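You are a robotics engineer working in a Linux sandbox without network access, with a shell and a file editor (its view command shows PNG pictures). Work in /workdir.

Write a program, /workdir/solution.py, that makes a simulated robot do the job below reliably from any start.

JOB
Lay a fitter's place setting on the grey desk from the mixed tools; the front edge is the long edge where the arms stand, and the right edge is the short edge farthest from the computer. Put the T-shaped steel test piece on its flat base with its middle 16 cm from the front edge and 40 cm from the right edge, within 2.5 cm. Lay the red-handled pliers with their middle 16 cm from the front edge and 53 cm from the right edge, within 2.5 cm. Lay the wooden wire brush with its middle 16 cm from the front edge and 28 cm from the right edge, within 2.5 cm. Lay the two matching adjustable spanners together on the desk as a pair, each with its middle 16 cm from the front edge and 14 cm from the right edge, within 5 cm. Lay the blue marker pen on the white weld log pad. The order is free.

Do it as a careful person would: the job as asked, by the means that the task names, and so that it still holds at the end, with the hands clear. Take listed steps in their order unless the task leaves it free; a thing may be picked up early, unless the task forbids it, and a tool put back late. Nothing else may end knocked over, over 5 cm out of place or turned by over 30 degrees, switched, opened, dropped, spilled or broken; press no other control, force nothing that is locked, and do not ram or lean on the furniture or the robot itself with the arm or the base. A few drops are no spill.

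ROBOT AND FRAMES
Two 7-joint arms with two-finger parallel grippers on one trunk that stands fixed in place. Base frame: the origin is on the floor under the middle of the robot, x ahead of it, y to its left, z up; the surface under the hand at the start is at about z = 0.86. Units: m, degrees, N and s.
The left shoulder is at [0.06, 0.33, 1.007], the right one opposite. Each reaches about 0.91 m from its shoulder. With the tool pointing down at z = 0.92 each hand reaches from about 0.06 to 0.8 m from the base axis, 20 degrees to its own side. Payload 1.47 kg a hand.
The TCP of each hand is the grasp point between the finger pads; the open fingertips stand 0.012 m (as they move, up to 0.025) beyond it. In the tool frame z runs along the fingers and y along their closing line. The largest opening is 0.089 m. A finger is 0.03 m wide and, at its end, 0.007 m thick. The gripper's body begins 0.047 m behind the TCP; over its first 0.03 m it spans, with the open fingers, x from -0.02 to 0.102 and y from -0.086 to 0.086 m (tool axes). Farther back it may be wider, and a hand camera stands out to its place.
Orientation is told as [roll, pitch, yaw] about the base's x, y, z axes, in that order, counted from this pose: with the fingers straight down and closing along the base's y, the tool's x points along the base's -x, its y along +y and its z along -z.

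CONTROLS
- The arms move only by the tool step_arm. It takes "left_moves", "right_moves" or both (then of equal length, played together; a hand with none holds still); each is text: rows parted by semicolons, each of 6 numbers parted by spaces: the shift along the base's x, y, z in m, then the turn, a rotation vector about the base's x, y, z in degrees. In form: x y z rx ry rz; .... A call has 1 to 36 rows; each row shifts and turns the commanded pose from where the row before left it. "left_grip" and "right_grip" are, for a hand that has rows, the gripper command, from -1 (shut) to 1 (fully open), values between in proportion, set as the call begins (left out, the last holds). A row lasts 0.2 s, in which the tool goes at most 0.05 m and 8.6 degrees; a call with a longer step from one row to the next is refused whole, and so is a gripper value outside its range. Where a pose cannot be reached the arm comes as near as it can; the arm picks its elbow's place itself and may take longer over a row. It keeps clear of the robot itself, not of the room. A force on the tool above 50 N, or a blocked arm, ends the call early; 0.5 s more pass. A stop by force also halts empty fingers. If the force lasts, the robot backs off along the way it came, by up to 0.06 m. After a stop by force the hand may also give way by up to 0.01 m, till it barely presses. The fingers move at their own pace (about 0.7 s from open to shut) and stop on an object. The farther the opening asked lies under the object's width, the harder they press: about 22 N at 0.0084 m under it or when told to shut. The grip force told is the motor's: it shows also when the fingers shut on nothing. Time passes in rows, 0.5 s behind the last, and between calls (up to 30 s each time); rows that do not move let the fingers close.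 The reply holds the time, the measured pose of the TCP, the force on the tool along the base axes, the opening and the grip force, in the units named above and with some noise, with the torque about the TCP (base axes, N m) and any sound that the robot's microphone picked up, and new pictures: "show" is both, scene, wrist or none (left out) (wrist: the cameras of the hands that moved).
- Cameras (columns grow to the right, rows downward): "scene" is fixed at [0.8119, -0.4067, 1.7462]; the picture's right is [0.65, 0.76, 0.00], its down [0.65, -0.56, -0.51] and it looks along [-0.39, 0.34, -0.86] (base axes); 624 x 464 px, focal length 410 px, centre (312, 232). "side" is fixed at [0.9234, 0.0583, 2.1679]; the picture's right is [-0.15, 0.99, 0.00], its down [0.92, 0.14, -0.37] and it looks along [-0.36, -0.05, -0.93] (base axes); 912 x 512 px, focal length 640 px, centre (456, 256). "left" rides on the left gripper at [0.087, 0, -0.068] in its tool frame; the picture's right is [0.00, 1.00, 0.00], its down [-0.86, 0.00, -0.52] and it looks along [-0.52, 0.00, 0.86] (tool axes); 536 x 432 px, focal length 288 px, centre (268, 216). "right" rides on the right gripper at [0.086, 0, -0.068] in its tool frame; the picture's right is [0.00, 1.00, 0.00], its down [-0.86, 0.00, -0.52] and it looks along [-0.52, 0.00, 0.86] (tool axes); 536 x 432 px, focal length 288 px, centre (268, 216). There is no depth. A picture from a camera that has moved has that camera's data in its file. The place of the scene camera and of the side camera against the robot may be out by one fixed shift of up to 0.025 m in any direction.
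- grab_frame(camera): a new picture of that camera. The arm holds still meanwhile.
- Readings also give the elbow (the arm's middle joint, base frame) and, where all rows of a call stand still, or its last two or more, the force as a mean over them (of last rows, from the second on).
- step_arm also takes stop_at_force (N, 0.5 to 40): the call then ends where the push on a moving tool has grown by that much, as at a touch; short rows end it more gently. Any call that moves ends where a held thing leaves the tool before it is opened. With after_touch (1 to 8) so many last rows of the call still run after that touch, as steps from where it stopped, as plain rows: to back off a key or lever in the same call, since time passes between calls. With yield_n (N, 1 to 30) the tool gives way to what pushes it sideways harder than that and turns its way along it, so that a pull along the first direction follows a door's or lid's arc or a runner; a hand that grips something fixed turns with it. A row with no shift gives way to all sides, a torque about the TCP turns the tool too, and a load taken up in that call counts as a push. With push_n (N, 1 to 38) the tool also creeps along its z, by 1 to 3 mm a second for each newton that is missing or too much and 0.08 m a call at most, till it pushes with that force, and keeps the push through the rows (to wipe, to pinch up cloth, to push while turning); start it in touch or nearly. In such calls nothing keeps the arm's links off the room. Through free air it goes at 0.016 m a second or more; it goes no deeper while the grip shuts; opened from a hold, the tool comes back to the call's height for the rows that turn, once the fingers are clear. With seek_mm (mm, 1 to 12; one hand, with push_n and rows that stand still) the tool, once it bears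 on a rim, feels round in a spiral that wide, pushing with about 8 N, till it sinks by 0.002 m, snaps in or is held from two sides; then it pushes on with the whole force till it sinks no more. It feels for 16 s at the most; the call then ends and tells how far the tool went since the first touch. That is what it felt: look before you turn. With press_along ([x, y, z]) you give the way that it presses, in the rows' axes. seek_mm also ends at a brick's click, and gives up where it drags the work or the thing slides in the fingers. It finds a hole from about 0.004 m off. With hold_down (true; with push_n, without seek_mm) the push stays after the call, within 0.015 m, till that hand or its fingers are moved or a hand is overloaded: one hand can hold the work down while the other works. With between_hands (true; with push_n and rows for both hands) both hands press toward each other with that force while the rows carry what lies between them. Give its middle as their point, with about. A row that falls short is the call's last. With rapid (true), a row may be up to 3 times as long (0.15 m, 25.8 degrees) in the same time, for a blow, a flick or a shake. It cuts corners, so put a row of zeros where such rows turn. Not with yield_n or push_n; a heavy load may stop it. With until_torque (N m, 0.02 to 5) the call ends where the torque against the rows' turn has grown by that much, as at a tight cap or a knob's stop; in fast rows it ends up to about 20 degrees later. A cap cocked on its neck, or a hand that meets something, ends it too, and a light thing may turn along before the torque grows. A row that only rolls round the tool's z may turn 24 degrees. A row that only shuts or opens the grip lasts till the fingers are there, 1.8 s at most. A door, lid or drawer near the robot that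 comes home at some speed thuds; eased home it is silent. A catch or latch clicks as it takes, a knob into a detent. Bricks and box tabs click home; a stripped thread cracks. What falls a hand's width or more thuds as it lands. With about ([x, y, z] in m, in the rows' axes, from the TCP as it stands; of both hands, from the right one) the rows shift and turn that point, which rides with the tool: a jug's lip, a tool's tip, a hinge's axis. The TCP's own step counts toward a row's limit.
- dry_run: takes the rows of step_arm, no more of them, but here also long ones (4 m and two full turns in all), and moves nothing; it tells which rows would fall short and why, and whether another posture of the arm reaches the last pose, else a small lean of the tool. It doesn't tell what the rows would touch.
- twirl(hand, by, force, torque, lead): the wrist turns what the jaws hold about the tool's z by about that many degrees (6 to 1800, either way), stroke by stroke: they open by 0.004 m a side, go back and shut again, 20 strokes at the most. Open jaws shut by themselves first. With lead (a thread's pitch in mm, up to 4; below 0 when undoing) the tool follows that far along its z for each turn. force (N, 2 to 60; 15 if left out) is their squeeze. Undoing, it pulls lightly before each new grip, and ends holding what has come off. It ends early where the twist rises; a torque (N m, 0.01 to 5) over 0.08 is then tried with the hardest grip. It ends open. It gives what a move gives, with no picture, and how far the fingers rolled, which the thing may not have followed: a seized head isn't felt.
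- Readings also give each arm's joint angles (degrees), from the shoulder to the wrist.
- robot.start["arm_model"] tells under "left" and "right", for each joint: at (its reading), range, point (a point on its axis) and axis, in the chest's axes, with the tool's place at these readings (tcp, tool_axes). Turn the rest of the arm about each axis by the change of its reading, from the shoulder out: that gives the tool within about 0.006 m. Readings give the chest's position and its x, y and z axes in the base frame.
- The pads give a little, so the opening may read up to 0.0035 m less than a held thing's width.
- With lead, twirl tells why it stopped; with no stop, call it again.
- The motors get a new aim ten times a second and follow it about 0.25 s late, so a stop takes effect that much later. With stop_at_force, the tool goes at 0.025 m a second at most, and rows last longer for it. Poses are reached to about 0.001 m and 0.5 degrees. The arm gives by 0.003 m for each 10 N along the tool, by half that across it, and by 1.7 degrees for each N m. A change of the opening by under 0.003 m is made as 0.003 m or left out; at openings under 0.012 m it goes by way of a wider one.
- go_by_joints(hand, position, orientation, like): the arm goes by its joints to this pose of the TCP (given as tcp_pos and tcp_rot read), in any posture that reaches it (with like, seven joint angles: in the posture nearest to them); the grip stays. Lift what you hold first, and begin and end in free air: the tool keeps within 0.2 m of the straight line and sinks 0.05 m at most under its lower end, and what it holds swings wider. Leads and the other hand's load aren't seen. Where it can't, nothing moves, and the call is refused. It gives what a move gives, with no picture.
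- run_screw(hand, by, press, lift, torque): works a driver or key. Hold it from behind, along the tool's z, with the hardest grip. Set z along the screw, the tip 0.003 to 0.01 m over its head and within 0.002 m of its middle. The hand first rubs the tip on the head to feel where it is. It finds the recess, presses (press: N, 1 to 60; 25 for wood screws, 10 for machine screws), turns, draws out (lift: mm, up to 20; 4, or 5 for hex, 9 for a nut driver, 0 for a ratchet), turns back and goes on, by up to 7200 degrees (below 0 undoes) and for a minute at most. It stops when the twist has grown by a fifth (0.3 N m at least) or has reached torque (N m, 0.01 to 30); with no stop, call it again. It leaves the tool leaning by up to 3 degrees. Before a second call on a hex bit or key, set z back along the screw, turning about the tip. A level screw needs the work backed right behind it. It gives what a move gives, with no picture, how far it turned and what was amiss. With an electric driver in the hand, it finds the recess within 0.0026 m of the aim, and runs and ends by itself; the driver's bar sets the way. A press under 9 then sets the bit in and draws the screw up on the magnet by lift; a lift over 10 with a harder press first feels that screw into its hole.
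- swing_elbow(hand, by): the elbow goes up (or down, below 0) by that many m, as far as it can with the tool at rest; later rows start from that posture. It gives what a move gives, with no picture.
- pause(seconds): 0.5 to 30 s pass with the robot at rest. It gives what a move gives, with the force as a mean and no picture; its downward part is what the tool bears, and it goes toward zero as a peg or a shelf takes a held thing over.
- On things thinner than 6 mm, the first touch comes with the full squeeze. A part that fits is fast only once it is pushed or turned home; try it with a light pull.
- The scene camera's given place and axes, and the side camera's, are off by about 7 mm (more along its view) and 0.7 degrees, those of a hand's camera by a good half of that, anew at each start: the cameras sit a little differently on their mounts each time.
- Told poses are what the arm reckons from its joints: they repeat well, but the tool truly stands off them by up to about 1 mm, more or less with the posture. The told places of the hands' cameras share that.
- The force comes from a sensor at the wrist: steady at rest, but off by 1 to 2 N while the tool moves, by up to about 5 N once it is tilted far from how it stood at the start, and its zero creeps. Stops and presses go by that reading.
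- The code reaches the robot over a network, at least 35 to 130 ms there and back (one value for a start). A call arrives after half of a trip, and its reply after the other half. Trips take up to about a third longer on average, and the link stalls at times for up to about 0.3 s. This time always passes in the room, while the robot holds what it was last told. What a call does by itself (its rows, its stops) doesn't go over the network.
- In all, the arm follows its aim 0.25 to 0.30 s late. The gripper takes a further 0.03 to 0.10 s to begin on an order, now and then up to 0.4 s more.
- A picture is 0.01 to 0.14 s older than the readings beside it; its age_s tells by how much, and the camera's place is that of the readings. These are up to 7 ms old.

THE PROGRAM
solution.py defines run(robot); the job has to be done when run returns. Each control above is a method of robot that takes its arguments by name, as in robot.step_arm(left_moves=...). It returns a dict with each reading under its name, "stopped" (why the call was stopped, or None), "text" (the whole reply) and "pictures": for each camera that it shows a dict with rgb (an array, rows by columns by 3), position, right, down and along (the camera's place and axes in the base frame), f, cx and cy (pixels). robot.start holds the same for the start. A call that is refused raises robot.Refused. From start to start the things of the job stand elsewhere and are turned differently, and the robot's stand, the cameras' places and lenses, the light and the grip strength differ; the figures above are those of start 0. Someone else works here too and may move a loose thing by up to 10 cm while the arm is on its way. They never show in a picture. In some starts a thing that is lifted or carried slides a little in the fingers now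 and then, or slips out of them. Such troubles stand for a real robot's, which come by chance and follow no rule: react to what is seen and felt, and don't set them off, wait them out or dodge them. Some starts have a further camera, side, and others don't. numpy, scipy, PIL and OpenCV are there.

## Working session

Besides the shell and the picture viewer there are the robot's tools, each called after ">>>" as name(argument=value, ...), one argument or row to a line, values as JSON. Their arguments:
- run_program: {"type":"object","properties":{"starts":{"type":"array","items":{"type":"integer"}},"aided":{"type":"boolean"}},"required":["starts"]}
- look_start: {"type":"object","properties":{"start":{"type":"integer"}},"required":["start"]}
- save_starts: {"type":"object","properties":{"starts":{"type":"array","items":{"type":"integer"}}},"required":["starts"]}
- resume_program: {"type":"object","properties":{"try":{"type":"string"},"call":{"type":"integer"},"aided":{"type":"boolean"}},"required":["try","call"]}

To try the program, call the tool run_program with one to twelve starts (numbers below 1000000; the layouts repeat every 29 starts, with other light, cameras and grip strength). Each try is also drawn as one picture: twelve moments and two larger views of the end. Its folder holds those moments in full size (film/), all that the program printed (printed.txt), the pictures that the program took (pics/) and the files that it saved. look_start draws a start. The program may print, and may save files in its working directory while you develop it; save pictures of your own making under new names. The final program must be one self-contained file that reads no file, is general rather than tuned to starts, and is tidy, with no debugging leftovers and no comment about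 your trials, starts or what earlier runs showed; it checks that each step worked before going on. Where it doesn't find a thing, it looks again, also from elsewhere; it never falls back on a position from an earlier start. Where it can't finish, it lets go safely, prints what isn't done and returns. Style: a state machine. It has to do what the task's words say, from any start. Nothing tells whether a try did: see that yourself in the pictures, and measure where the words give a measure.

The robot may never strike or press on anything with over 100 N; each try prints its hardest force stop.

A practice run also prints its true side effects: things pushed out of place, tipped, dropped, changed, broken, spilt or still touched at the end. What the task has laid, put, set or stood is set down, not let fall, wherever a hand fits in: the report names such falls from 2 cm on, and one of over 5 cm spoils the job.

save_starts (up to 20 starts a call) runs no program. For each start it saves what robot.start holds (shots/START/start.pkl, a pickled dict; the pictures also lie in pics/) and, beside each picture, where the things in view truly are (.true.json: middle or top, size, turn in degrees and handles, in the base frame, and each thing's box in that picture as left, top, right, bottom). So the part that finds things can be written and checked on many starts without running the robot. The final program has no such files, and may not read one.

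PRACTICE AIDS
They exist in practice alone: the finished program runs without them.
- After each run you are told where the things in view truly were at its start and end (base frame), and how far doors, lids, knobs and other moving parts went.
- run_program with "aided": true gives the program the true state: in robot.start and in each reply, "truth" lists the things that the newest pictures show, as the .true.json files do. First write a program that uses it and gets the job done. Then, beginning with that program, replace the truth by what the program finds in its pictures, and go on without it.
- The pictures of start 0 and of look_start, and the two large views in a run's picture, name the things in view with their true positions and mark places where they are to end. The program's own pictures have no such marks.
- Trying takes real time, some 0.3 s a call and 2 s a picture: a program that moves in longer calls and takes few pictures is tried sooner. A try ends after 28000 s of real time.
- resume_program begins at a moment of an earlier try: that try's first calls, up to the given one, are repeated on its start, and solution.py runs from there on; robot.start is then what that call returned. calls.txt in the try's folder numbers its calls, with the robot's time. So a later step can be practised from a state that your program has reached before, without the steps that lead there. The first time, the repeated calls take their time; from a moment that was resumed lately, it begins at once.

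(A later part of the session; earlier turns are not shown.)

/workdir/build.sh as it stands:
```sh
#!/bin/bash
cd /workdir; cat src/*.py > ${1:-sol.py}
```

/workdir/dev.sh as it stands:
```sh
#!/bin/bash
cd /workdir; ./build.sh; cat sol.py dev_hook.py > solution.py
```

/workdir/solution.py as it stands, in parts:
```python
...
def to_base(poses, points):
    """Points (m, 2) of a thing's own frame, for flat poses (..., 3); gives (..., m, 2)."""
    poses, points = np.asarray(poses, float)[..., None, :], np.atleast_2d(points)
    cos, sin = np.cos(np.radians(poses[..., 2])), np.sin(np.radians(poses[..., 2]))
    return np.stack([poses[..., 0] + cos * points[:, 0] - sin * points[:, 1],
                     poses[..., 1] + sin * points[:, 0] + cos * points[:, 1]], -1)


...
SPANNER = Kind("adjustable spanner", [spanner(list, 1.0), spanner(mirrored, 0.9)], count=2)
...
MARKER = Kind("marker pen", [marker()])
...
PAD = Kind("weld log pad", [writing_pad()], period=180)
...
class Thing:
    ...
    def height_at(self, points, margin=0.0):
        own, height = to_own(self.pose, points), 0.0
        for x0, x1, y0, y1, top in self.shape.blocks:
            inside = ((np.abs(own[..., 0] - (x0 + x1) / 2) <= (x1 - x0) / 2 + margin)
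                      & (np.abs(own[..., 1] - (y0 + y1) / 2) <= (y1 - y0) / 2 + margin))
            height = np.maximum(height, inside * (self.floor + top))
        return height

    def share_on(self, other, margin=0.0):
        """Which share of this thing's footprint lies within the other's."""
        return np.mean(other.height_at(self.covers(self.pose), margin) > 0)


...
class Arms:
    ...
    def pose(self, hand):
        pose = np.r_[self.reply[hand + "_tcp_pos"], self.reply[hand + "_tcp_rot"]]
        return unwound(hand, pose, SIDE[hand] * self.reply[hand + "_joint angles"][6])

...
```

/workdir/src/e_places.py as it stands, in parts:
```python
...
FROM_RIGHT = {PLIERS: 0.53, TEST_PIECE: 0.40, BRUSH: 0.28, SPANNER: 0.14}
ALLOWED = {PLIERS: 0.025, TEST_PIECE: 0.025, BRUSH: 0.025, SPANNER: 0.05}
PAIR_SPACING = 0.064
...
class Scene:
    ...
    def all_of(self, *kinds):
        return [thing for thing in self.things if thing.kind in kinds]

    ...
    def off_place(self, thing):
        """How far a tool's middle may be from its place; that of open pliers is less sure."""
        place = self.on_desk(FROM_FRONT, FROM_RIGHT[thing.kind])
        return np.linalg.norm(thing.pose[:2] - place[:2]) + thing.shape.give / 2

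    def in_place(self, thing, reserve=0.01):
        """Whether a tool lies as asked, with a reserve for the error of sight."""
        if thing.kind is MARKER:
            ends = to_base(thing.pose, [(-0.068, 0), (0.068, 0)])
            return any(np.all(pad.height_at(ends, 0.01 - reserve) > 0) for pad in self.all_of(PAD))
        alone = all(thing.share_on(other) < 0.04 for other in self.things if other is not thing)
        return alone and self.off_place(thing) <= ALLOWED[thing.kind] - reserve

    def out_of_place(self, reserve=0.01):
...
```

```bash
cd /workdir && sed -n 1,30p runs/019_start133/log.txt | cut -c1-230 | sed 's/  */ /g'; grep -c "REACH -> LET_GO" runs/01[6-9]*/log.txt | grep -v ":0" | tr '\n' ' '; echo; for f in runs/01[6-9]*/log.txt; do grep -A6 -B2 "REACH -> LET_GO" $f | grep -E "near CHECK|nb REACH|stopped|ended" | sed 's/  */ /g' | cut -c1-110 | tr '\n' '|' ; done | tr '|' '\n'
```

```text
SURVEY -> CHOOSE cpu8.1 desk [ 0.248 -0.448 -0.112]
 weld log pad [ 0.82 0.269 43.125] s1.15 fl0.0 err [0. 3. 0.] z0.866 tilt0
 pliers [ 0.373 0.196 -0.75 ] s0.88 fl0.0 err [-2. 2. -1.] z0.868 tilt1
 wire brush [ 0.533 -0.401 0.562] s0.88 fl0.0 err [-2. 3. 1.] z0.88 tilt0
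 marker pen [ 0.358 0.317 131.688] s0.89 fl0.0 err [-2. 3. -1.] z0.869 tilt0
 adjustable spanner [ 0.711 -0.288 13. ] s0.80 fl0.0 err [-2. 1. 0.] z0.868 tilt0
 adjustable spanner [ 0.741 -0.062 200.188] s0.64 fl0.0 err [-1. 4. 2.] z0.868 tilt0
 steel test piece [ 0.569 0.082 89.438] s0.81 fl0.0 err [-0. 1. -1.] z0.882 tilt0
 plain spanner [ 0.728 -0.169 0.188] s0.58 fl0.0 err [-2. -1. 0.] z0.864 tilt1
 hex key [0.829 0.113 0.938] s0.96 fl0.0 
CHOOSE -> APPROACH cpu0.6 PLAN adjustable spanner right grip [ 0.003 0. 0.026 0. 0. 180. ] from [ 0.711 -0.288 13. ] to [ 0.409 -0.276 -0.112] cost 0.26 lift 28 turn -13
 #7 t26 l n11 g9.00 [0.4606, 0.5598, 1.1197] [-0.3, 0.0, -159.9] F [-0.2, -0.2, -0.3] M [0.02, -0.04, 0.0] w 0.0887 0.0 J7 -8.1 E 0.0909 
 #8 t29 r n11 g1.00 [0.7184, -0.2833, 0.9865] [0.0, 0.2, -167.4] F [-0.1, 0.2, 0.2] M [-0.02, -0.01, 0.01] w 0.0887 0.0 J7 -13.4 E 0.2932 
 #9 t30 r n1 g9.00 [0.7182, -0.2834, 0.9862] [0.0, 0.2, -167.4] F [-0.1, 0.4, -0.1] M [-0.06, -0.02, 0.0] w 0.0887 0.0 J7 -13.4 E 0.2932 
 near APPROACH adjustable spanner s0.73 d[3. 2.] -1
APPROACH -> REACH cpu0.7 adjustable spanner [ 0.715 -0.287 12.375] s0.73 err [ 2. 2. -1.] z0.868 tilt0
 #11 t35 r n21 g-0.10 [0.7173, -0.2866, 0.8981] [0.0, 0.1, -167.1] F [-0.2, -0.6, 2.1] M [0.05, 0.08, 0.02] w 0.0394 0.1 J7 -15.8 E 0.2929 stopped in row 21 (right hand): the force on the tool changed by as much as was asked; th
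REACH -> LET_GO cpu0.0 adjustable spanner [ 0.715 -0.287 12.375] s0.73 err [ 2. 2. -1.] z0.868 tilt0
 #12 t36 r n1 g-0.10 [0.7173, -0.2866, 0.8981] [0.0, 0.1, -167.1] F [-0.3, -0.4, 1.8] M [0.02, 0.08, 0.01] w 0.0394 0.1 J7 -15.8 E 0.2921 
 #13 t38 r n5 g9.00 [0.7163, -0.2827, 0.9976] [0.0, 0.1, -167.1] F [0.2, 0.1, 0.4] M [-0.01, 0.04, 0.0] w 0.0394 0.0 J7 -13.9 E 0.2931 
 #14 t39 r n1 g1.00 [0.7163, -0.2827, 0.9975] [0.0, 0.1, -167.1] F [0.4, 0.1, 0.3] M [-0.01, 0.08, 0.0] w 0.0887 0.0 J7 -13.9 E 0.2939 
LET_GO -> CHECK cpu0.0 
 #15 t40 r n1 g9.00 [0.7163, -0.2827, 0.9975] [0.0, 0.1, -167.1] F [0.2, 0.2, 0.4] M [-0.03, 0.03, 0.0] w 0.0887 0.0 J7 -13.9 E 0.2929 
 near CHECK adjustable spanner s0.69 d[-70. 25.] 2
CHECK -> CHOOSE cpu0.6 adjustable spanner [ 0.645 -0.262 15.375] s0.69 err [-0. 2. -1.] z0.868 tilt0 offgoal [236. 14.] 15
CHOOSE -> APPROACH cpu0.6 PLAN adjustable spanner right grip [ 0.003 0. 0.026 0. 0. 180. ] from [ 0.645 -0.262 15.375] to [ 0.409 -0.276 -0.112] cost 0.23 lift 28 turn -15
 #16 t42 r n4 g1.00 [0.6719, -0.2553, 0.9859] [0.1, -0.4, -164.7] F [0.3, -0.3, -0.3] M [0.05, 0.05, -0.01] w 0.0887 0.0 J7 -13.5 E 0.247 
 #17 t43 r n1 g9.00 [0.6721, -0.2551, 0.9862] [0.1, -0.3, -164.7] F [0.1, -0.1, 0.0] M [0.02, 0.02, 0.0] w 0.0887 0.1 J7 -13.5 E 0.247 
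 near APPROACH adjustable spanner s0.76 d[-2. 1.] -1
APPROACH -> REACH cpu0.7 adjustable spanner [ 0.642 -0.262 14.812] s0.76 err [-3. 2. -1.] z0.868 tilt0
runs/016_start1/log.txt:1 runs/016_start17/log.txt:1 runs/016_start3/log.txt:1 runs/017_start104/log.txt:1 runs/017_start105/log.txt:1 runs/017_start107/log.txt:1 runs/017_start108/log.txt:1 runs/017_start112/log.txt:1 runs/018_start115/log.txt:2 runs/019_start125/log.txt:1 runs/019_start127/log.txt:1 runs/019_start132/log.txt:1 runs/019_start133/log.txt:1 runs/019_start136/log.txt:1 
 #37 t94 l n20 g-0.10 [0.7382, 0.0049, 0.8974] [-0.1, 28.3, -169.9] F [-0.2, -0.2, 0.9] M [0.05, -0.03, 0.02] 
 near CHECK adjustable spanner s0.82 d[-65. 5.] -0
 ! nb REACH steel test piece s0.25 d[4. 5.] -4 share 0.54
 near CHECK steel test piece s0.72 d[49. 22.] -2
 ! nb REACH marker pen s0.13 d[5. 4.] -3 share 0.90
 near CHECK marker pen s0.92 d[20. 54.] 3
 ! nb REACH adjustable spanner s0.13 d[-4. -5.] 5 share 0.85
 near CHECK adjustable spanner s0.76 d[ 61. -52.] -5
 ! nb REACH adjustable spanner s0.10 d[4. 5.] -4 share 0.51
 near CHECK adjustable spanner s0.84 d[46. 77.] -4
 ! nb REACH adjustable spanner s0.14 d[-4. 0.] 3 share 0.81
 near CHECK adjustable spanner s0.77 d[ -6. -85.] -2
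 ! nb REACH marker pen s0.11 d[-2. 4.] 3 share 1.00
 near CHECK marker pen s0.90 d[-67. -13.] 5
 ! nb REACH wire brush s0.11 d[-0. -2.] 1 share 0.79
 near CHECK wire brush s0.84 d[19. 97.] -12
 #37 t99 l n22 g0.51 [0.3075, 0.4106, 0.893] [0.2, -0.2, -179.1] F [0.1, 0.1, 0.9] M [-0.06, 0.09, -0.02] w 0.
 near CHECK pliers s0.74 d[ 64. -26.] 54 SHAPE4
 #77 t191 l n24 g-0.19 [0.5944, 0.3031, 0.8967] [-0.1, 0.0, 167.9] F [0.1, 0.4, 0.9] M [-0.06, -0.01, 0.01] w 
 near CHECK marker pen s0.87 d[ 3. -2.] 0
 ! nb REACH wire brush s0.12 d[-4. 3.] -2 share 0.75
 near CHECK wire brush s0.93 d[ 13. -90.] 10
 ! nb REACH steel test piece s0.18 d[ 7. -5.] 3 share 0.56
 near CHECK steel test piece s0.82 d[-60. 16.] -2
 ! nb REACH marker pen s0.14 d[ 2. -2.] 1 share 0.90
 near CHECK marker pen s0.96 d[68. 19.] -4
 #11 t35 r n21 g-0.10 [0.7173, -0.2866, 0.8981] [0.0, 0.1, -167.1] F [-0.2, -0.6, 2.1] M [0.05, 0.08, 0.02] w 
 near CHECK adjustable spanner s0.69 d[-70. 25.] 2
 ! nb REACH steel test piece s0.15 d[0. 4.] 2 share 0.57
 near CHECK steel test piece s0.95 d[-12. -93.] -3
```

```bash
cd /workdir && ./dev.sh && rm -rf src_bak
```

```text
(no output)
```

>>> run_program(
  starts=[2023,138,167,139,140,141,142,143,144,154],
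  aided=true,
)

```text
start 2023: the program ran to its end; ended at 214 s after 89 calls; force stops 0; side effects: none; picture: runs/023_start2023/film.png
truly, at the start (base frame, m): steel test piece middle [0.525, 0.065, 0.882], turned 90.0 degrees; grey desk top top [0.54, -0.1, 0.86], turned 0.0 degrees; pliers middle [0.325, 0.258, 0.868], turned 0.0 degrees; wire brush middle [0.645, -0.27, 0.88], turned 0.0 degrees; adjustable spanner middle [0.745, -0.17, 0.868], turned 0.0 degrees; adjustable spanner middle [0.793, 0.01, 0.868], turned -9.0 degrees; marker pen middle [0.514, 0.375, 0.869], turned 72.0 degrees; weld log pad middle [0.752, 0.327, 0.866], turned -124.0 degrees
truly, at the end (base frame, m): steel test piece middle [0.362, 0.002, 0.882], turned -1.0 degrees; grey desk top top [0.54, -0.1, 0.86], turned 0.0 degrees; pliers middle [0.36, 0.124, 0.868], turned 0.0 degrees; wire brush middle [0.359, -0.118, 0.88], turned 0.0 degrees; adjustable spanner middle [0.361, -0.291, 0.868], turned 0.0 degrees; adjustable spanner middle [0.359, -0.228, 0.868], turned 0.0 degrees; marker pen middle [0.759, 0.33, 0.881], turned 41.0 degrees; weld log pad middle [0.752, 0.327, 0.866], turned -124.0 degrees
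truly, parts that move: desk drawer slides from 0 (shut) to 85 (open) mm: 0 at the start, 0 to 0 on the way, 0 at the end

start 138: the program ran to its end; ended at 204 s after 88 calls; force stops 0; side effects: none; picture: runs/023_start138/film.png
truly, at the start (base frame, m): steel test piece middle [0.525, 0.065, 0.882], turned 90.0 degrees; grey desk top top [0.54, -0.1, 0.86], turned 0.0 degrees; pliers middle [0.325, 0.258, 0.868], turned 0.0 degrees; wire brush middle [0.645, -0.27, 0.88], turned 0.0 degrees; adjustable spanner middle [0.745, -0.17, 0.868], turned 0.0 degrees; adjustable spanner middle [0.793, 0.01, 0.868], turned -9.0 degrees; marker pen middle [0.514, 0.375, 0.869], turned 72.0 degrees; weld log pad middle [0.752, 0.327, 0.866], turned -124.0 degrees
truly, at the end (base frame, m): steel test piece middle [0.359, 0.003, 0.882], turned 0.0 degrees; grey desk top top [0.54, -0.1, 0.86], turned 0.0 degrees; pliers middle [0.36, 0.125, 0.868], turned 0.0 degrees; wire brush middle [0.357, -0.117, 0.88], turned 0.0 degrees; adjustable spanner middle [0.358, -0.291, 0.868], turned 1.0 degrees; adjustable spanner middle [0.356, -0.227, 0.868], turned 0.0 degrees; marker pen middle [0.752, 0.325, 0.881], turned 56.0 degrees; weld log pad middle [0.752, 0.327, 0.866], turned -124.0 degrees
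truly, parts that move: desk drawer slides from 0 (shut) to 85 (open) mm: 0 at the start, 0 to 0 on the way, 0 at the end

start 167: the program ran to its end; ended at 241 s after 100 calls; force stops 0; side effects: none; picture: runs/023_start167/film.png
truly, at the start (base frame, m): steel test piece middle [0.525, 0.065, 0.882], turned 90.0 degrees; grey desk top top [0.54, -0.1, 0.86], turned 0.0 degrees; pliers middle [0.325, 0.258, 0.868], turned 0.0 degrees; wire brush middle [0.645, -0.27, 0.88], turned 0.0 degrees; adjustable spanner middle [0.745, -0.17, 0.868], turned 0.0 degrees; adjustable spanner middle [0.793, 0.01, 0.868], turned -9.0 degrees; marker pen middle [0.514, 0.375, 0.869], turned 72.0 degrees; weld log pad middle [0.752, 0.327, 0.866], turned -124.0 degrees
truly, at the end (base frame, m): steel test piece middle [0.359, 0.003, 0.882], turned 1.0 degrees; grey desk top top [0.54, -0.1, 0.86], turned 0.0 degrees; pliers middle [0.352, 0.124, 0.868], turned 0.0 degrees; wire brush middle [0.356, -0.118, 0.88], turned 0.0 degrees; adjustable spanner middle [0.36, -0.291, 0.868], turned 1.0 degrees; adjustable spanner middle [0.358, -0.227, 0.868], turned 0.0 degrees; marker pen middle [0.752, 0.323, 0.881], turned 58.0 degrees; weld log pad middle [0.755, 0.325, 0.866], turned -122.0 degrees
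truly, parts that move: desk drawer slides from 0 (shut) to 85 (open) mm: 0 at the start, 0 to 0 on the way, 0 at the end

start 139: the program ran to its end; ended at 253 s after 110 calls; force stops 0; side effects: none; picture: runs/023_start139/film.png
truly, at the start (base frame, m): steel test piece middle [0.454, 0.046, 0.882], turned 90.0 degrees; grey desk top top [0.59, -0.15, 0.86], turned 0.0 degrees; pliers middle [0.389, 0.173, 0.868], turned 0.0 degrees; wire brush middle [0.592, -0.413, 0.88], turned 0.0 degrees; adjustable spanner middle [0.832, -0.276, 0.868], turned -166.0 degrees; adjustable spanner middle [0.811, 0.02, 0.868], turned -168.0 degrees; marker pen middle [0.368, 0.284, 0.869], turned 88.0 degrees; weld log pad middle [0.612, 0.262, 0.866], turned 177.0 degrees
truly, at the end (base frame, m): steel test piece middle [0.409, -0.043, 0.882], turned 0.0 degrees; grey desk top top [0.59, -0.15, 0.86], turned 0.0 degrees; pliers middle [0.41, 0.078, 0.868], turned -1.0 degrees; wire brush middle [0.407, -0.163, 0.88], turned 0.0 degrees; adjustable spanner middle [0.411, -0.335, 0.868], turned 180.0 degrees; adjustable spanner middle [0.412, -0.271, 0.868], turned 179.0 degrees; marker pen middle [0.611, 0.27, 0.881], turned 178.0 degrees; weld log pad middle [0.612, 0.262, 0.866], turned 177.0 degrees; spanner middle [0.73, -0.147, 0.864], turned 0.0 degrees
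truly, parts that move: desk drawer slides from 0 (shut) to 85 (open) mm: 0 at the start, 0 to 0 on the way, 0 at the end

start 140: the program ran to its end; ended at 209 s after 88 calls; force stops 0; side effects: none; picture: runs/023_start140/film.png
truly, at the start (base frame, m): steel test piece middle [0.534, 0.029, 0.882], turned 90.0 degrees; grey desk top top [0.59, -0.15, 0.86], turned 0.0 degrees; pliers middle [0.369, 0.222, 0.868], turned 0.0 degrees; wire brush middle [0.759, -0.416, 0.88], turned 0.0 degrees; adjustable spanner middle [0.71, -0.254, 0.868], turned -57.0 degrees; adjustable spanner middle [0.715, 0.024, 0.868], turned 84.0 degrees; marker pen middle [0.293, 0.325, 0.869], turned -35.0 degrees; weld log pad middle [0.667, 0.281, 0.866], turned -164.0 degrees
truly, at the end (base frame, m): steel test piece middle [0.409, -0.05, 0.882], turned 0.0 degrees; grey desk top top [0.59, -0.15, 0.86], turned 0.0 degrees; pliers middle [0.4, 0.072, 0.868], turned -1.0 degrees; wire brush middle [0.409, -0.17, 0.88], turned 0.0 degrees; adjustable spanner middle [0.413, -0.344, 0.868], turned 0.0 degrees; adjustable spanner middle [0.41, -0.279, 0.868], turned 0.0 degrees; marker pen middle [0.67, 0.28, 0.881], turned 16.0 degrees; weld log pad middle [0.667, 0.281, 0.866], turned -164.0 degrees
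truly, parts that move: desk drawer slides from 0 (shut) to 85 (open) mm: 0 at the start, 0 to 0 on the way, 0 at the end

start 141: the program ran to its end; ended at 323 s after 145 calls; force stops 0; side effects: none; picture: runs/023_start141/film.png
truly, at the start (base frame, m): steel test piece middle [0.383, 0.008, 0.882], turned 90.0 degrees; grey desk top top [0.54, -0.2, 0.86], turned 0.0 degrees; pliers middle [0.385, 0.17, 0.868], turned 0.0 degrees; wire brush middle [0.464, -0.427, 0.88], turned 0.0 degrees; adjustable spanner middle [0.756, -0.42, 0.868], turned 48.0 degrees; adjustable spanner middle [0.76, -0.097, 0.868], turned -152.0 degrees; marker pen middle [0.284, 0.278, 0.869], turned 129.0 degrees; weld log pad middle [0.616, 0.223, 0.866], turned -170.0 degrees; spanner middle [0.68, -0.202, 0.864], turned 0.0 degrees
truly, at the end (base frame, m): steel test piece middle [0.363, -0.101, 0.882], turned 0.0 degrees; grey desk top top [0.54, -0.2, 0.86], turned 0.0 degrees; pliers middle [0.363, 0.021, 0.868], turned 0.0 degrees; wire brush middle [0.359, -0.222, 0.88], turned 0.0 degrees; adjustable spanner middle [0.363, -0.33, 0.868], turned 0.0 degrees; adjustable spanner middle [0.36, -0.395, 0.868], turned 0.0 degrees; marker pen middle [0.618, 0.224, 0.881], turned -169.0 degrees; weld log pad middle [0.616, 0.223, 0.866], turned -169.0 degrees; spanner middle [0.68, -0.202, 0.864], turned 0.0 degrees
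truly, parts that move: desk drawer slides from 0 (shut) to 85 (open) mm: 0 at the start, 0 to 0 on the way, 0 at the end

start 142: the program ran to its end; ended at 252 s after 112 calls; force stops 0; side effects: none; picture: runs/023_start142/film.png
truly, at the start (base frame, m): steel test piece middle [0.568, -0.033, 0.882], turned 90.0 degrees; grey desk top top [0.64, -0.1, 0.86], turned 0.0 degrees; pliers middle [0.48, 0.2, 0.868], turned 0.0 degrees; wire brush middle [0.616, -0.25, 0.88], turned 0.0 degrees; adjustable spanner middle [0.714, -0.17, 0.868], turned 0.0 degrees; adjustable spanner middle [0.798, 0.062, 0.868], turned 151.0 degrees; marker pen middle [0.396, 0.299, 0.869], turned -122.0 degrees; weld log pad middle [0.627, 0.346, 0.866], turned -179.0 degrees
truly, at the end (base frame, m): steel test piece middle [0.459, 0.0, 0.882], turned 180.0 degrees; grey desk top top [0.64, -0.1, 0.86], turned 0.0 degrees; pliers middle [0.461, 0.123, 0.868], turned 0.0 degrees; wire brush middle [0.459, -0.12, 0.88], turned 0.0 degrees; adjustable spanner middle [0.461, -0.294, 0.868], turned 1.0 degrees; adjustable spanner middle [0.465, -0.228, 0.868], turned 0.0 degrees; marker pen middle [0.629, 0.348, 0.881], turned -179.0 degrees; weld log pad middle [0.627, 0.346, 0.866], turned -178.0 degrees
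truly, parts that move: desk drawer slides from 0 (shut) to 85 (open) mm: 0 at the start, 0 to 0 on the way, 0 at the end

start 143: the program ran to its end; ended at 234 s after 100 calls; force stops 0; side effects: none; picture: runs/023_start143/film.png
truly, at the start (base frame, m): steel test piece middle [0.489, -0.024, 0.882], turned 90.0 degrees; grey desk top top [0.59, -0.15, 0.86], turned 0.0 degrees; pliers middle [0.488, 0.196, 0.868], turned 0.0 degrees; wire brush middle [0.736, -0.369, 0.88], turned 0.0 degrees; adjustable spanner middle [0.717, -0.223, 0.868], turned -13.0 degrees; adjustable spanner middle [0.759, -0.043, 0.868], turned 174.0 degrees; marker pen middle [0.407, 0.325, 0.869], turned -119.0 degrees; weld log pad middle [0.792, 0.288, 0.866], turned -156.0 degrees
truly, at the end (base frame, m): steel test piece middle [0.408, -0.052, 0.882], turned -180.0 degrees; grey desk top top [0.59, -0.15, 0.86], turned 0.0 degrees; pliers middle [0.417, 0.072, 0.868], turned 1.0 degrees; wire brush middle [0.408, -0.17, 0.88], turned 0.0 degrees; adjustable spanner middle [0.407, -0.343, 0.868], turned 1.0 degrees; adjustable spanner middle [0.413, -0.279, 0.868], turned 0.0 degrees; marker pen middle [0.791, 0.29, 0.881], turned -155.0 degrees; weld log pad middle [0.792, 0.288, 0.866], turned -156.0 degrees; spanner middle [0.691, -0.115, 0.864], turned 0.0 degrees
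truly, parts that move: desk drawer slides from 0 (shut) to 85 (open) mm: 0 at the start, 0 to 0 on the way, 0 at the end

start 144: the program ran to its end; ended at 250 s after 111 calls; force stops 0; side effects: none; picture: runs/023_start144/film.png
truly, at the start (base frame, m): steel test piece middle [0.493, 0.09, 0.882], turned 90.0 degrees; grey desk top top [0.54, -0.1, 0.86], turned 0.0 degrees; pliers middle [0.302, 0.401, 0.868], turned 0.0 degrees; wire brush middle [0.653, -0.298, 0.88], turned 0.0 degrees; adjustable spanner middle [0.673, -0.216, 0.868], turned -8.0 degrees; adjustable spanner middle [0.681, 0.059, 0.868], turned 103.0 degrees; marker pen middle [0.251, 0.281, 0.869], turned 19.0 degrees; weld log pad middle [0.701, 0.306, 0.866], turned 169.0 degrees; spanner middle [0.68, -0.103, 0.864], turned 0.0 degrees
truly, at the end (base frame, m): steel test piece middle [0.361, 0.0, 0.882], turned 0.0 degrees; grey desk top top [0.54, -0.1, 0.86], turned 0.0 degrees; pliers middle [0.363, 0.122, 0.868], turned -1.0 degrees; wire brush middle [0.358, -0.12, 0.88], turned 0.0 degrees; adjustable spanner middle [0.362, -0.294, 0.868], turned 0.0 degrees; adjustable spanner middle [0.357, -0.229, 0.868], turned 0.0 degrees; marker pen middle [0.702, 0.305, 0.881], turned -11.0 degrees; weld log pad middle [0.701, 0.306, 0.866], turned 169.0 degrees; spanner middle [0.68, -0.103, 0.864], turned 0.0 degrees
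truly, parts that move: desk drawer slides from 0 (shut) to 85 (open) mm: 0 at the start, 0 to 0 on the way, 0 at the end

start 154: the program ran to its end; ended at 309 s after 132 calls; force stops 0; side effects: none; picture: runs/023_start154/film.png
truly, at the start (base frame, m): steel test piece middle [0.45, 0.017, 0.882], turned 90.0 degrees; grey desk top top [0.54, -0.2, 0.86], turned 0.0 degrees; pliers middle [0.508, 0.301, 0.868], turned 0.0 degrees; wire brush middle [0.558, -0.341, 0.88], turned 0.0 degrees; adjustable spanner middle [0.824, -0.308, 0.868], turned 101.0 degrees; adjustable spanner middle [0.761, -0.068, 0.868], turned -11.0 degrees; marker pen middle [0.297, 0.274, 0.869], turned -163.0 degrees; weld log pad middle [0.754, 0.234, 0.866], turned -105.0 degrees
truly, at the end (base frame, m): steel test piece middle [0.361, -0.1, 0.882], turned -1.0 degrees; grey desk top top [0.54, -0.2, 0.86], turned 0.0 degrees; pliers middle [0.361, 0.022, 0.868], turned -1.0 degrees; wire brush middle [0.361, -0.219, 0.874], turned 0.0 degrees; adjustable spanner middle [0.36, -0.329, 0.868], turned -1.0 degrees; adjustable spanner middle [0.358, -0.393, 0.868], turned -1.0 degrees; marker pen middle [0.71, 0.218, 0.881], turned 78.0 degrees; weld log pad middle [0.754, 0.234, 0.866], turned -105.0 degrees
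truly, parts that move: desk drawer slides from 0 (shut) to 85 (open) mm: 0 at the start, 0 to 0 on the way, 0 at the end
```

```bash
cd /workdir && python3 brief.py 023; grep -h "Recovering" runs/023_start154/log.txt runs/023_start141/log.txt
```

```text
== 023_start138 ok ste 3, pli 5, wir 4, adj 31, adj 33, mar 2
   adjR pliL adjL marL steR wirR | elbow room 0.143
== 023_start139 ok ste 7, pli 2, wir 8, adj 25, adj 39, mar 8
  e  adjustable spanner [ 0.812 0.025 197.062] s0.57 fl0.0 err [1. 5. 5.] z0.868 tilt0
  e CHECK -> CHOOSE cpu0.4 marker pen [ 0.601 0.271 178.188] s0.84 err [-10. 1. 0.] z0.881 tilt0 offgoal [-9. 2.] 1
   adjR adjL marL steR(reach) pliL steL(slip) steL wirR | elbow room 0.101
== 023_start140 ok ste 1, pli 13, wir 1, adj 34, adj 31, mar 3
   adjR adjR marL pliL steL wirR | elbow room 0.069
== 023_start141 ok ste 3, pli 9, wir 2, adj 30, adj 35, mar 2
  s  #41 t108 r n6 g9.00 [0.3625, -0.096, 0.906] [-0.1, 0.2, -180.0] F [0.2, 0.3, -4.2] w 0.0048 20.0 E 0.0671 
  s  #51 t129 l n22 g0.51 [0.3913, 0.178, 0.8949] [-0.1, 0.2, -179.6] F [-0.6, -1.0, 0.4] w 0.0672 0.4 E 0.0308 
   adjR marL steR pliL(reach) pliR(slip) pliR(slip) pliR wirR adjR(slip) adjR adjR | elbow room 0.081
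== 023_start142 ok ste 1, pli 7, wir 1, adj 34, adj 32, mar 3
   pliL marL steL wirR adjR adjL adjR(slip) adjR | elbow room 0.061
== 023_start143 ok ste 3, pli 11, wir 2, adj 33, adj 31, mar 2
  e CHECK -> CHOOSE cpu1.0 pliers [ 0.536 0.205 50.75 ] s0.80 err [ -8. 7. -13.] z0.868 tilt1 offgoal [126. 125.] 51
  e APPROACH -> REACH cpu1.0 pliers [ 0.534 0.203 50.75 ] s0.85 err [-10. 5. -13.] z0.868 tilt1
  s  #37 t91 l n5 g9.00 [0.4299, 0.0795, 0.889] [0.1, 0.1, 179.9] F [-0.2, 0.0, -1.8] w 0.0488 25.3 E 0.108 
   adjR pliL(reach) pliL marL steL adjR wirR | elbow room 0.086
== 023_start144 ok ste 1, pli 9, wir 2, adj 34, adj 31, mar 1
   adjR(slip) adjR adjL pliL marL steL(slip) steL wirR | elbow room 0.059
== 023_start154 ok ste 1, pli 8, wir 1 tilt83, adj 31, adj 33, mar 47
  e CHECK -> CHOOSE cpu1.1 wire brush [ 0.351 -0.219 0. ] s0.95 err [-10. 0. 0.] z0.874 tilt83 offgoal [-8. 2.] 0
  c  adjustable spanner [ 0.759 -0.326 115.188] s0.76 err [-0. -1. 0.] z0.868 tilt0 offgoal [25. 1.] 14
   wirR(slip) wirR(slip) wirR adjR marL(slip) steR pliL(slip) pliR adjRt adjR | elbow room 0.164
== 023_start167 ok ste 3, pli 10, wir 4, adj 31, adj 33, mar 4
   adjR pliR marL adjL(slip) adjL steR wirR | elbow room 0.186
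== 023_start2023 ok ste 3, pli 6, wir 2, adj 31, adj 32, mar 8
   adjR pliR adjL marL steR wirR | elbow room 0.206
Recovering (wire brush): it slipped out of the fingers on the way.
Recovering (wire brush): it slipped out of the fingers on the way.
Recovering (marker pen): it slipped out of the fingers on the way.
Recovering (pliers): it slipped out of the fingers on the way.
Recovering (pliers): the fingers were stopped on their way down.
Recovering (pliers): it slipped out of the fingers on the way.
Recovering (pliers): it slipped out of the fingers on the way.
Recovering (adjustable spanner): it slipped out of the fingers on the way.
```

```bash
cd /workdir && python3 - <<'EOF'
def sub(path, old, new):
    path='src/'+path
    s=open(path).read(); assert s.count(old)==1,(path,old,s.count(old)); open(path,'w').write(s.replace(old,new))
f='e_places.py'
sub(f,'''BRUSH: 0.025, SPANNER: 0.05}''','''BRUSH: 0.025, SPANNER: 0.05, MARKER: 0.05}''')
sub(f,'''        if thing.kind is MARKER:
            ends = to_base(thing.pose, [(-0.068, 0), (0.068, 0)])
            return any(np.all(pad.height_at(ends, 0.01 - reserve) > 0) for pad in self.all_of(PAD))
        alone = all(thing.share_on(other) < 0.04 for other in self.things if other is not thing)
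        return alone and self.off_place(thing) <= ALLOWED[thing.kind] - reserve
''','''        allowed = ALLOWED[thing.kind] - reserve
        if thing.kind is MARKER:
            ends = to_base(thing.pose, [(-0.068, 0), (0.068, 0)])
            return any(np.all(pad.height_at(ends, 0.01 - reserve) > 0)
                       and np.linalg.norm(thing.pose[:2] - pad.pose[:2]) <= allowed
                       for pad in self.all_of(PAD))
        alone = all(thing.share_on(other) < 0.04 for other in self.things if other is not thing)
        return alone and self.off_place(thing) <= allowed
''')
EOF
./build.sh solution.py; python3 -c "import solution"; awk 'length>100' solution.py; grep -c "DEV ONLY" solution.py; sed -n '/^def cue_answers/,/^def differ/p' solution.py | sed -n '60,130p'; md5sum solution.py
```

```text
0


def refit(view, thing):
    """The best fit of a thing close to its pose, however poor."""
    fits = [fit_shape([view], thing.kind, shape, thing.pose, thing.floor)[0]
            for shape in thing.kind.shapes]
    return max(fits, key=lambda fit: fit.score)


def floor_at(kind, pose, things):
    """The height over the desk of what a thing at a flat pose lies on."""
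    pads = [thing for thing in things if thing.kind is PAD is not kind]
    return PAD_HEIGHT * any(pad.height_at(pose[:2]) > 0 for pad in pads)


def unexplained(fits, known):
    """The fits, best first, that lie neither on a known thing nor on a better fit."""
    kept = []
    for fit in sorted(fits, key=lambda fit: -fit.score):
        others = [thing for thing in known + kept if not (thing.kind is PAD and fit.shape.coloured)]
        if all(fit.share_on(other, 0.012) < 0.5 for other in others):
            kept.append(fit)
    return kept


def find(views, kind, middle, half_size, known, desk, least_support=FULL_SUPPORT):
    """The further things of a kind within half_size of a point, best first.

    The rarer shapes are tried only where the usual one leaves a doubt."""
    if not kind.shapes[0].coloured:
        views = [view.without(known) for view in views]
    areas = [(np.asarray(middle), np.asarray(half_size), 0.0)]
    if kind is MARKER:
        areas += [(pad.pose[:2], 0.11, PAD_HEIGHT) for pad in known if pad.kind is PAD
                  and np.all(np.abs(pad.pose[:2] - middle) < np.add(half_size, 0.11))]
    wanted = kind.count - sum(thing.kind is kind for thing in known)
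    yaws, found = np.arange(0.0, kind.period, 5), []
    for shape in kind.shapes:
        for centre, half, least_floor in areas:
            for pose in propose(views, shape.cues, centre - half, centre + half, yaws,
                                2 + 3 * kind.count, least_floor):
                floor = floor_at(kind, pose, known)
                if over_desk(desk, pose[:2], 0.0) and floor >= least_floor:
                    fit, support = fit_shape(views, kind, shape, pose, floor)
                    found += [fit] if support >= least_support else []
        found = unexplained(found, known)
        if shape is kind.shapes[0] and sum(fit.score > SURE for fit in found) >= wanted:
            break
    return found


def find_all(views, desk, supports):
    """All things on the desk; what is missing with one support is sought with the next."""
    middle = to_base(desk, [DESK_DEPTH / 2, DESK_WIDTH / 2])[0]
    half_size = np.abs(to_base(desk, lattice([0, DESK_DEPTH], [0, DESK_WIDTH])) - middle).max(0)
    things = []
    for support in supports:
        for kind in KINDS:
            wanted = kind.count - sum(thing.kind is kind for thing in things)
            if wanted:
                things += find(views, kind, middle, half_size, things, desk, support)[:wanted]
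    return things


def find_desk(views):
    """The flat pose of the desk's front right corner, or None."""
    rough = propose(views, DESK_OUTLINE, np.array([0.05, -0.7]), np.array([0.5, -0.15]),
                    np.arange(-12.0, 12.5, 1.0), 3)
    fits = [refine(views, DESK_OUTLINE, pose, step=(0.002, 0.002, 0.3)) for pose in rough]
    pose, _, support = max(fits, key=lambda fit: fit[1])
    return pose if support >= FULL_SUPPORT else None
7c964d54c19921db2133170766376aec  solution.py
```

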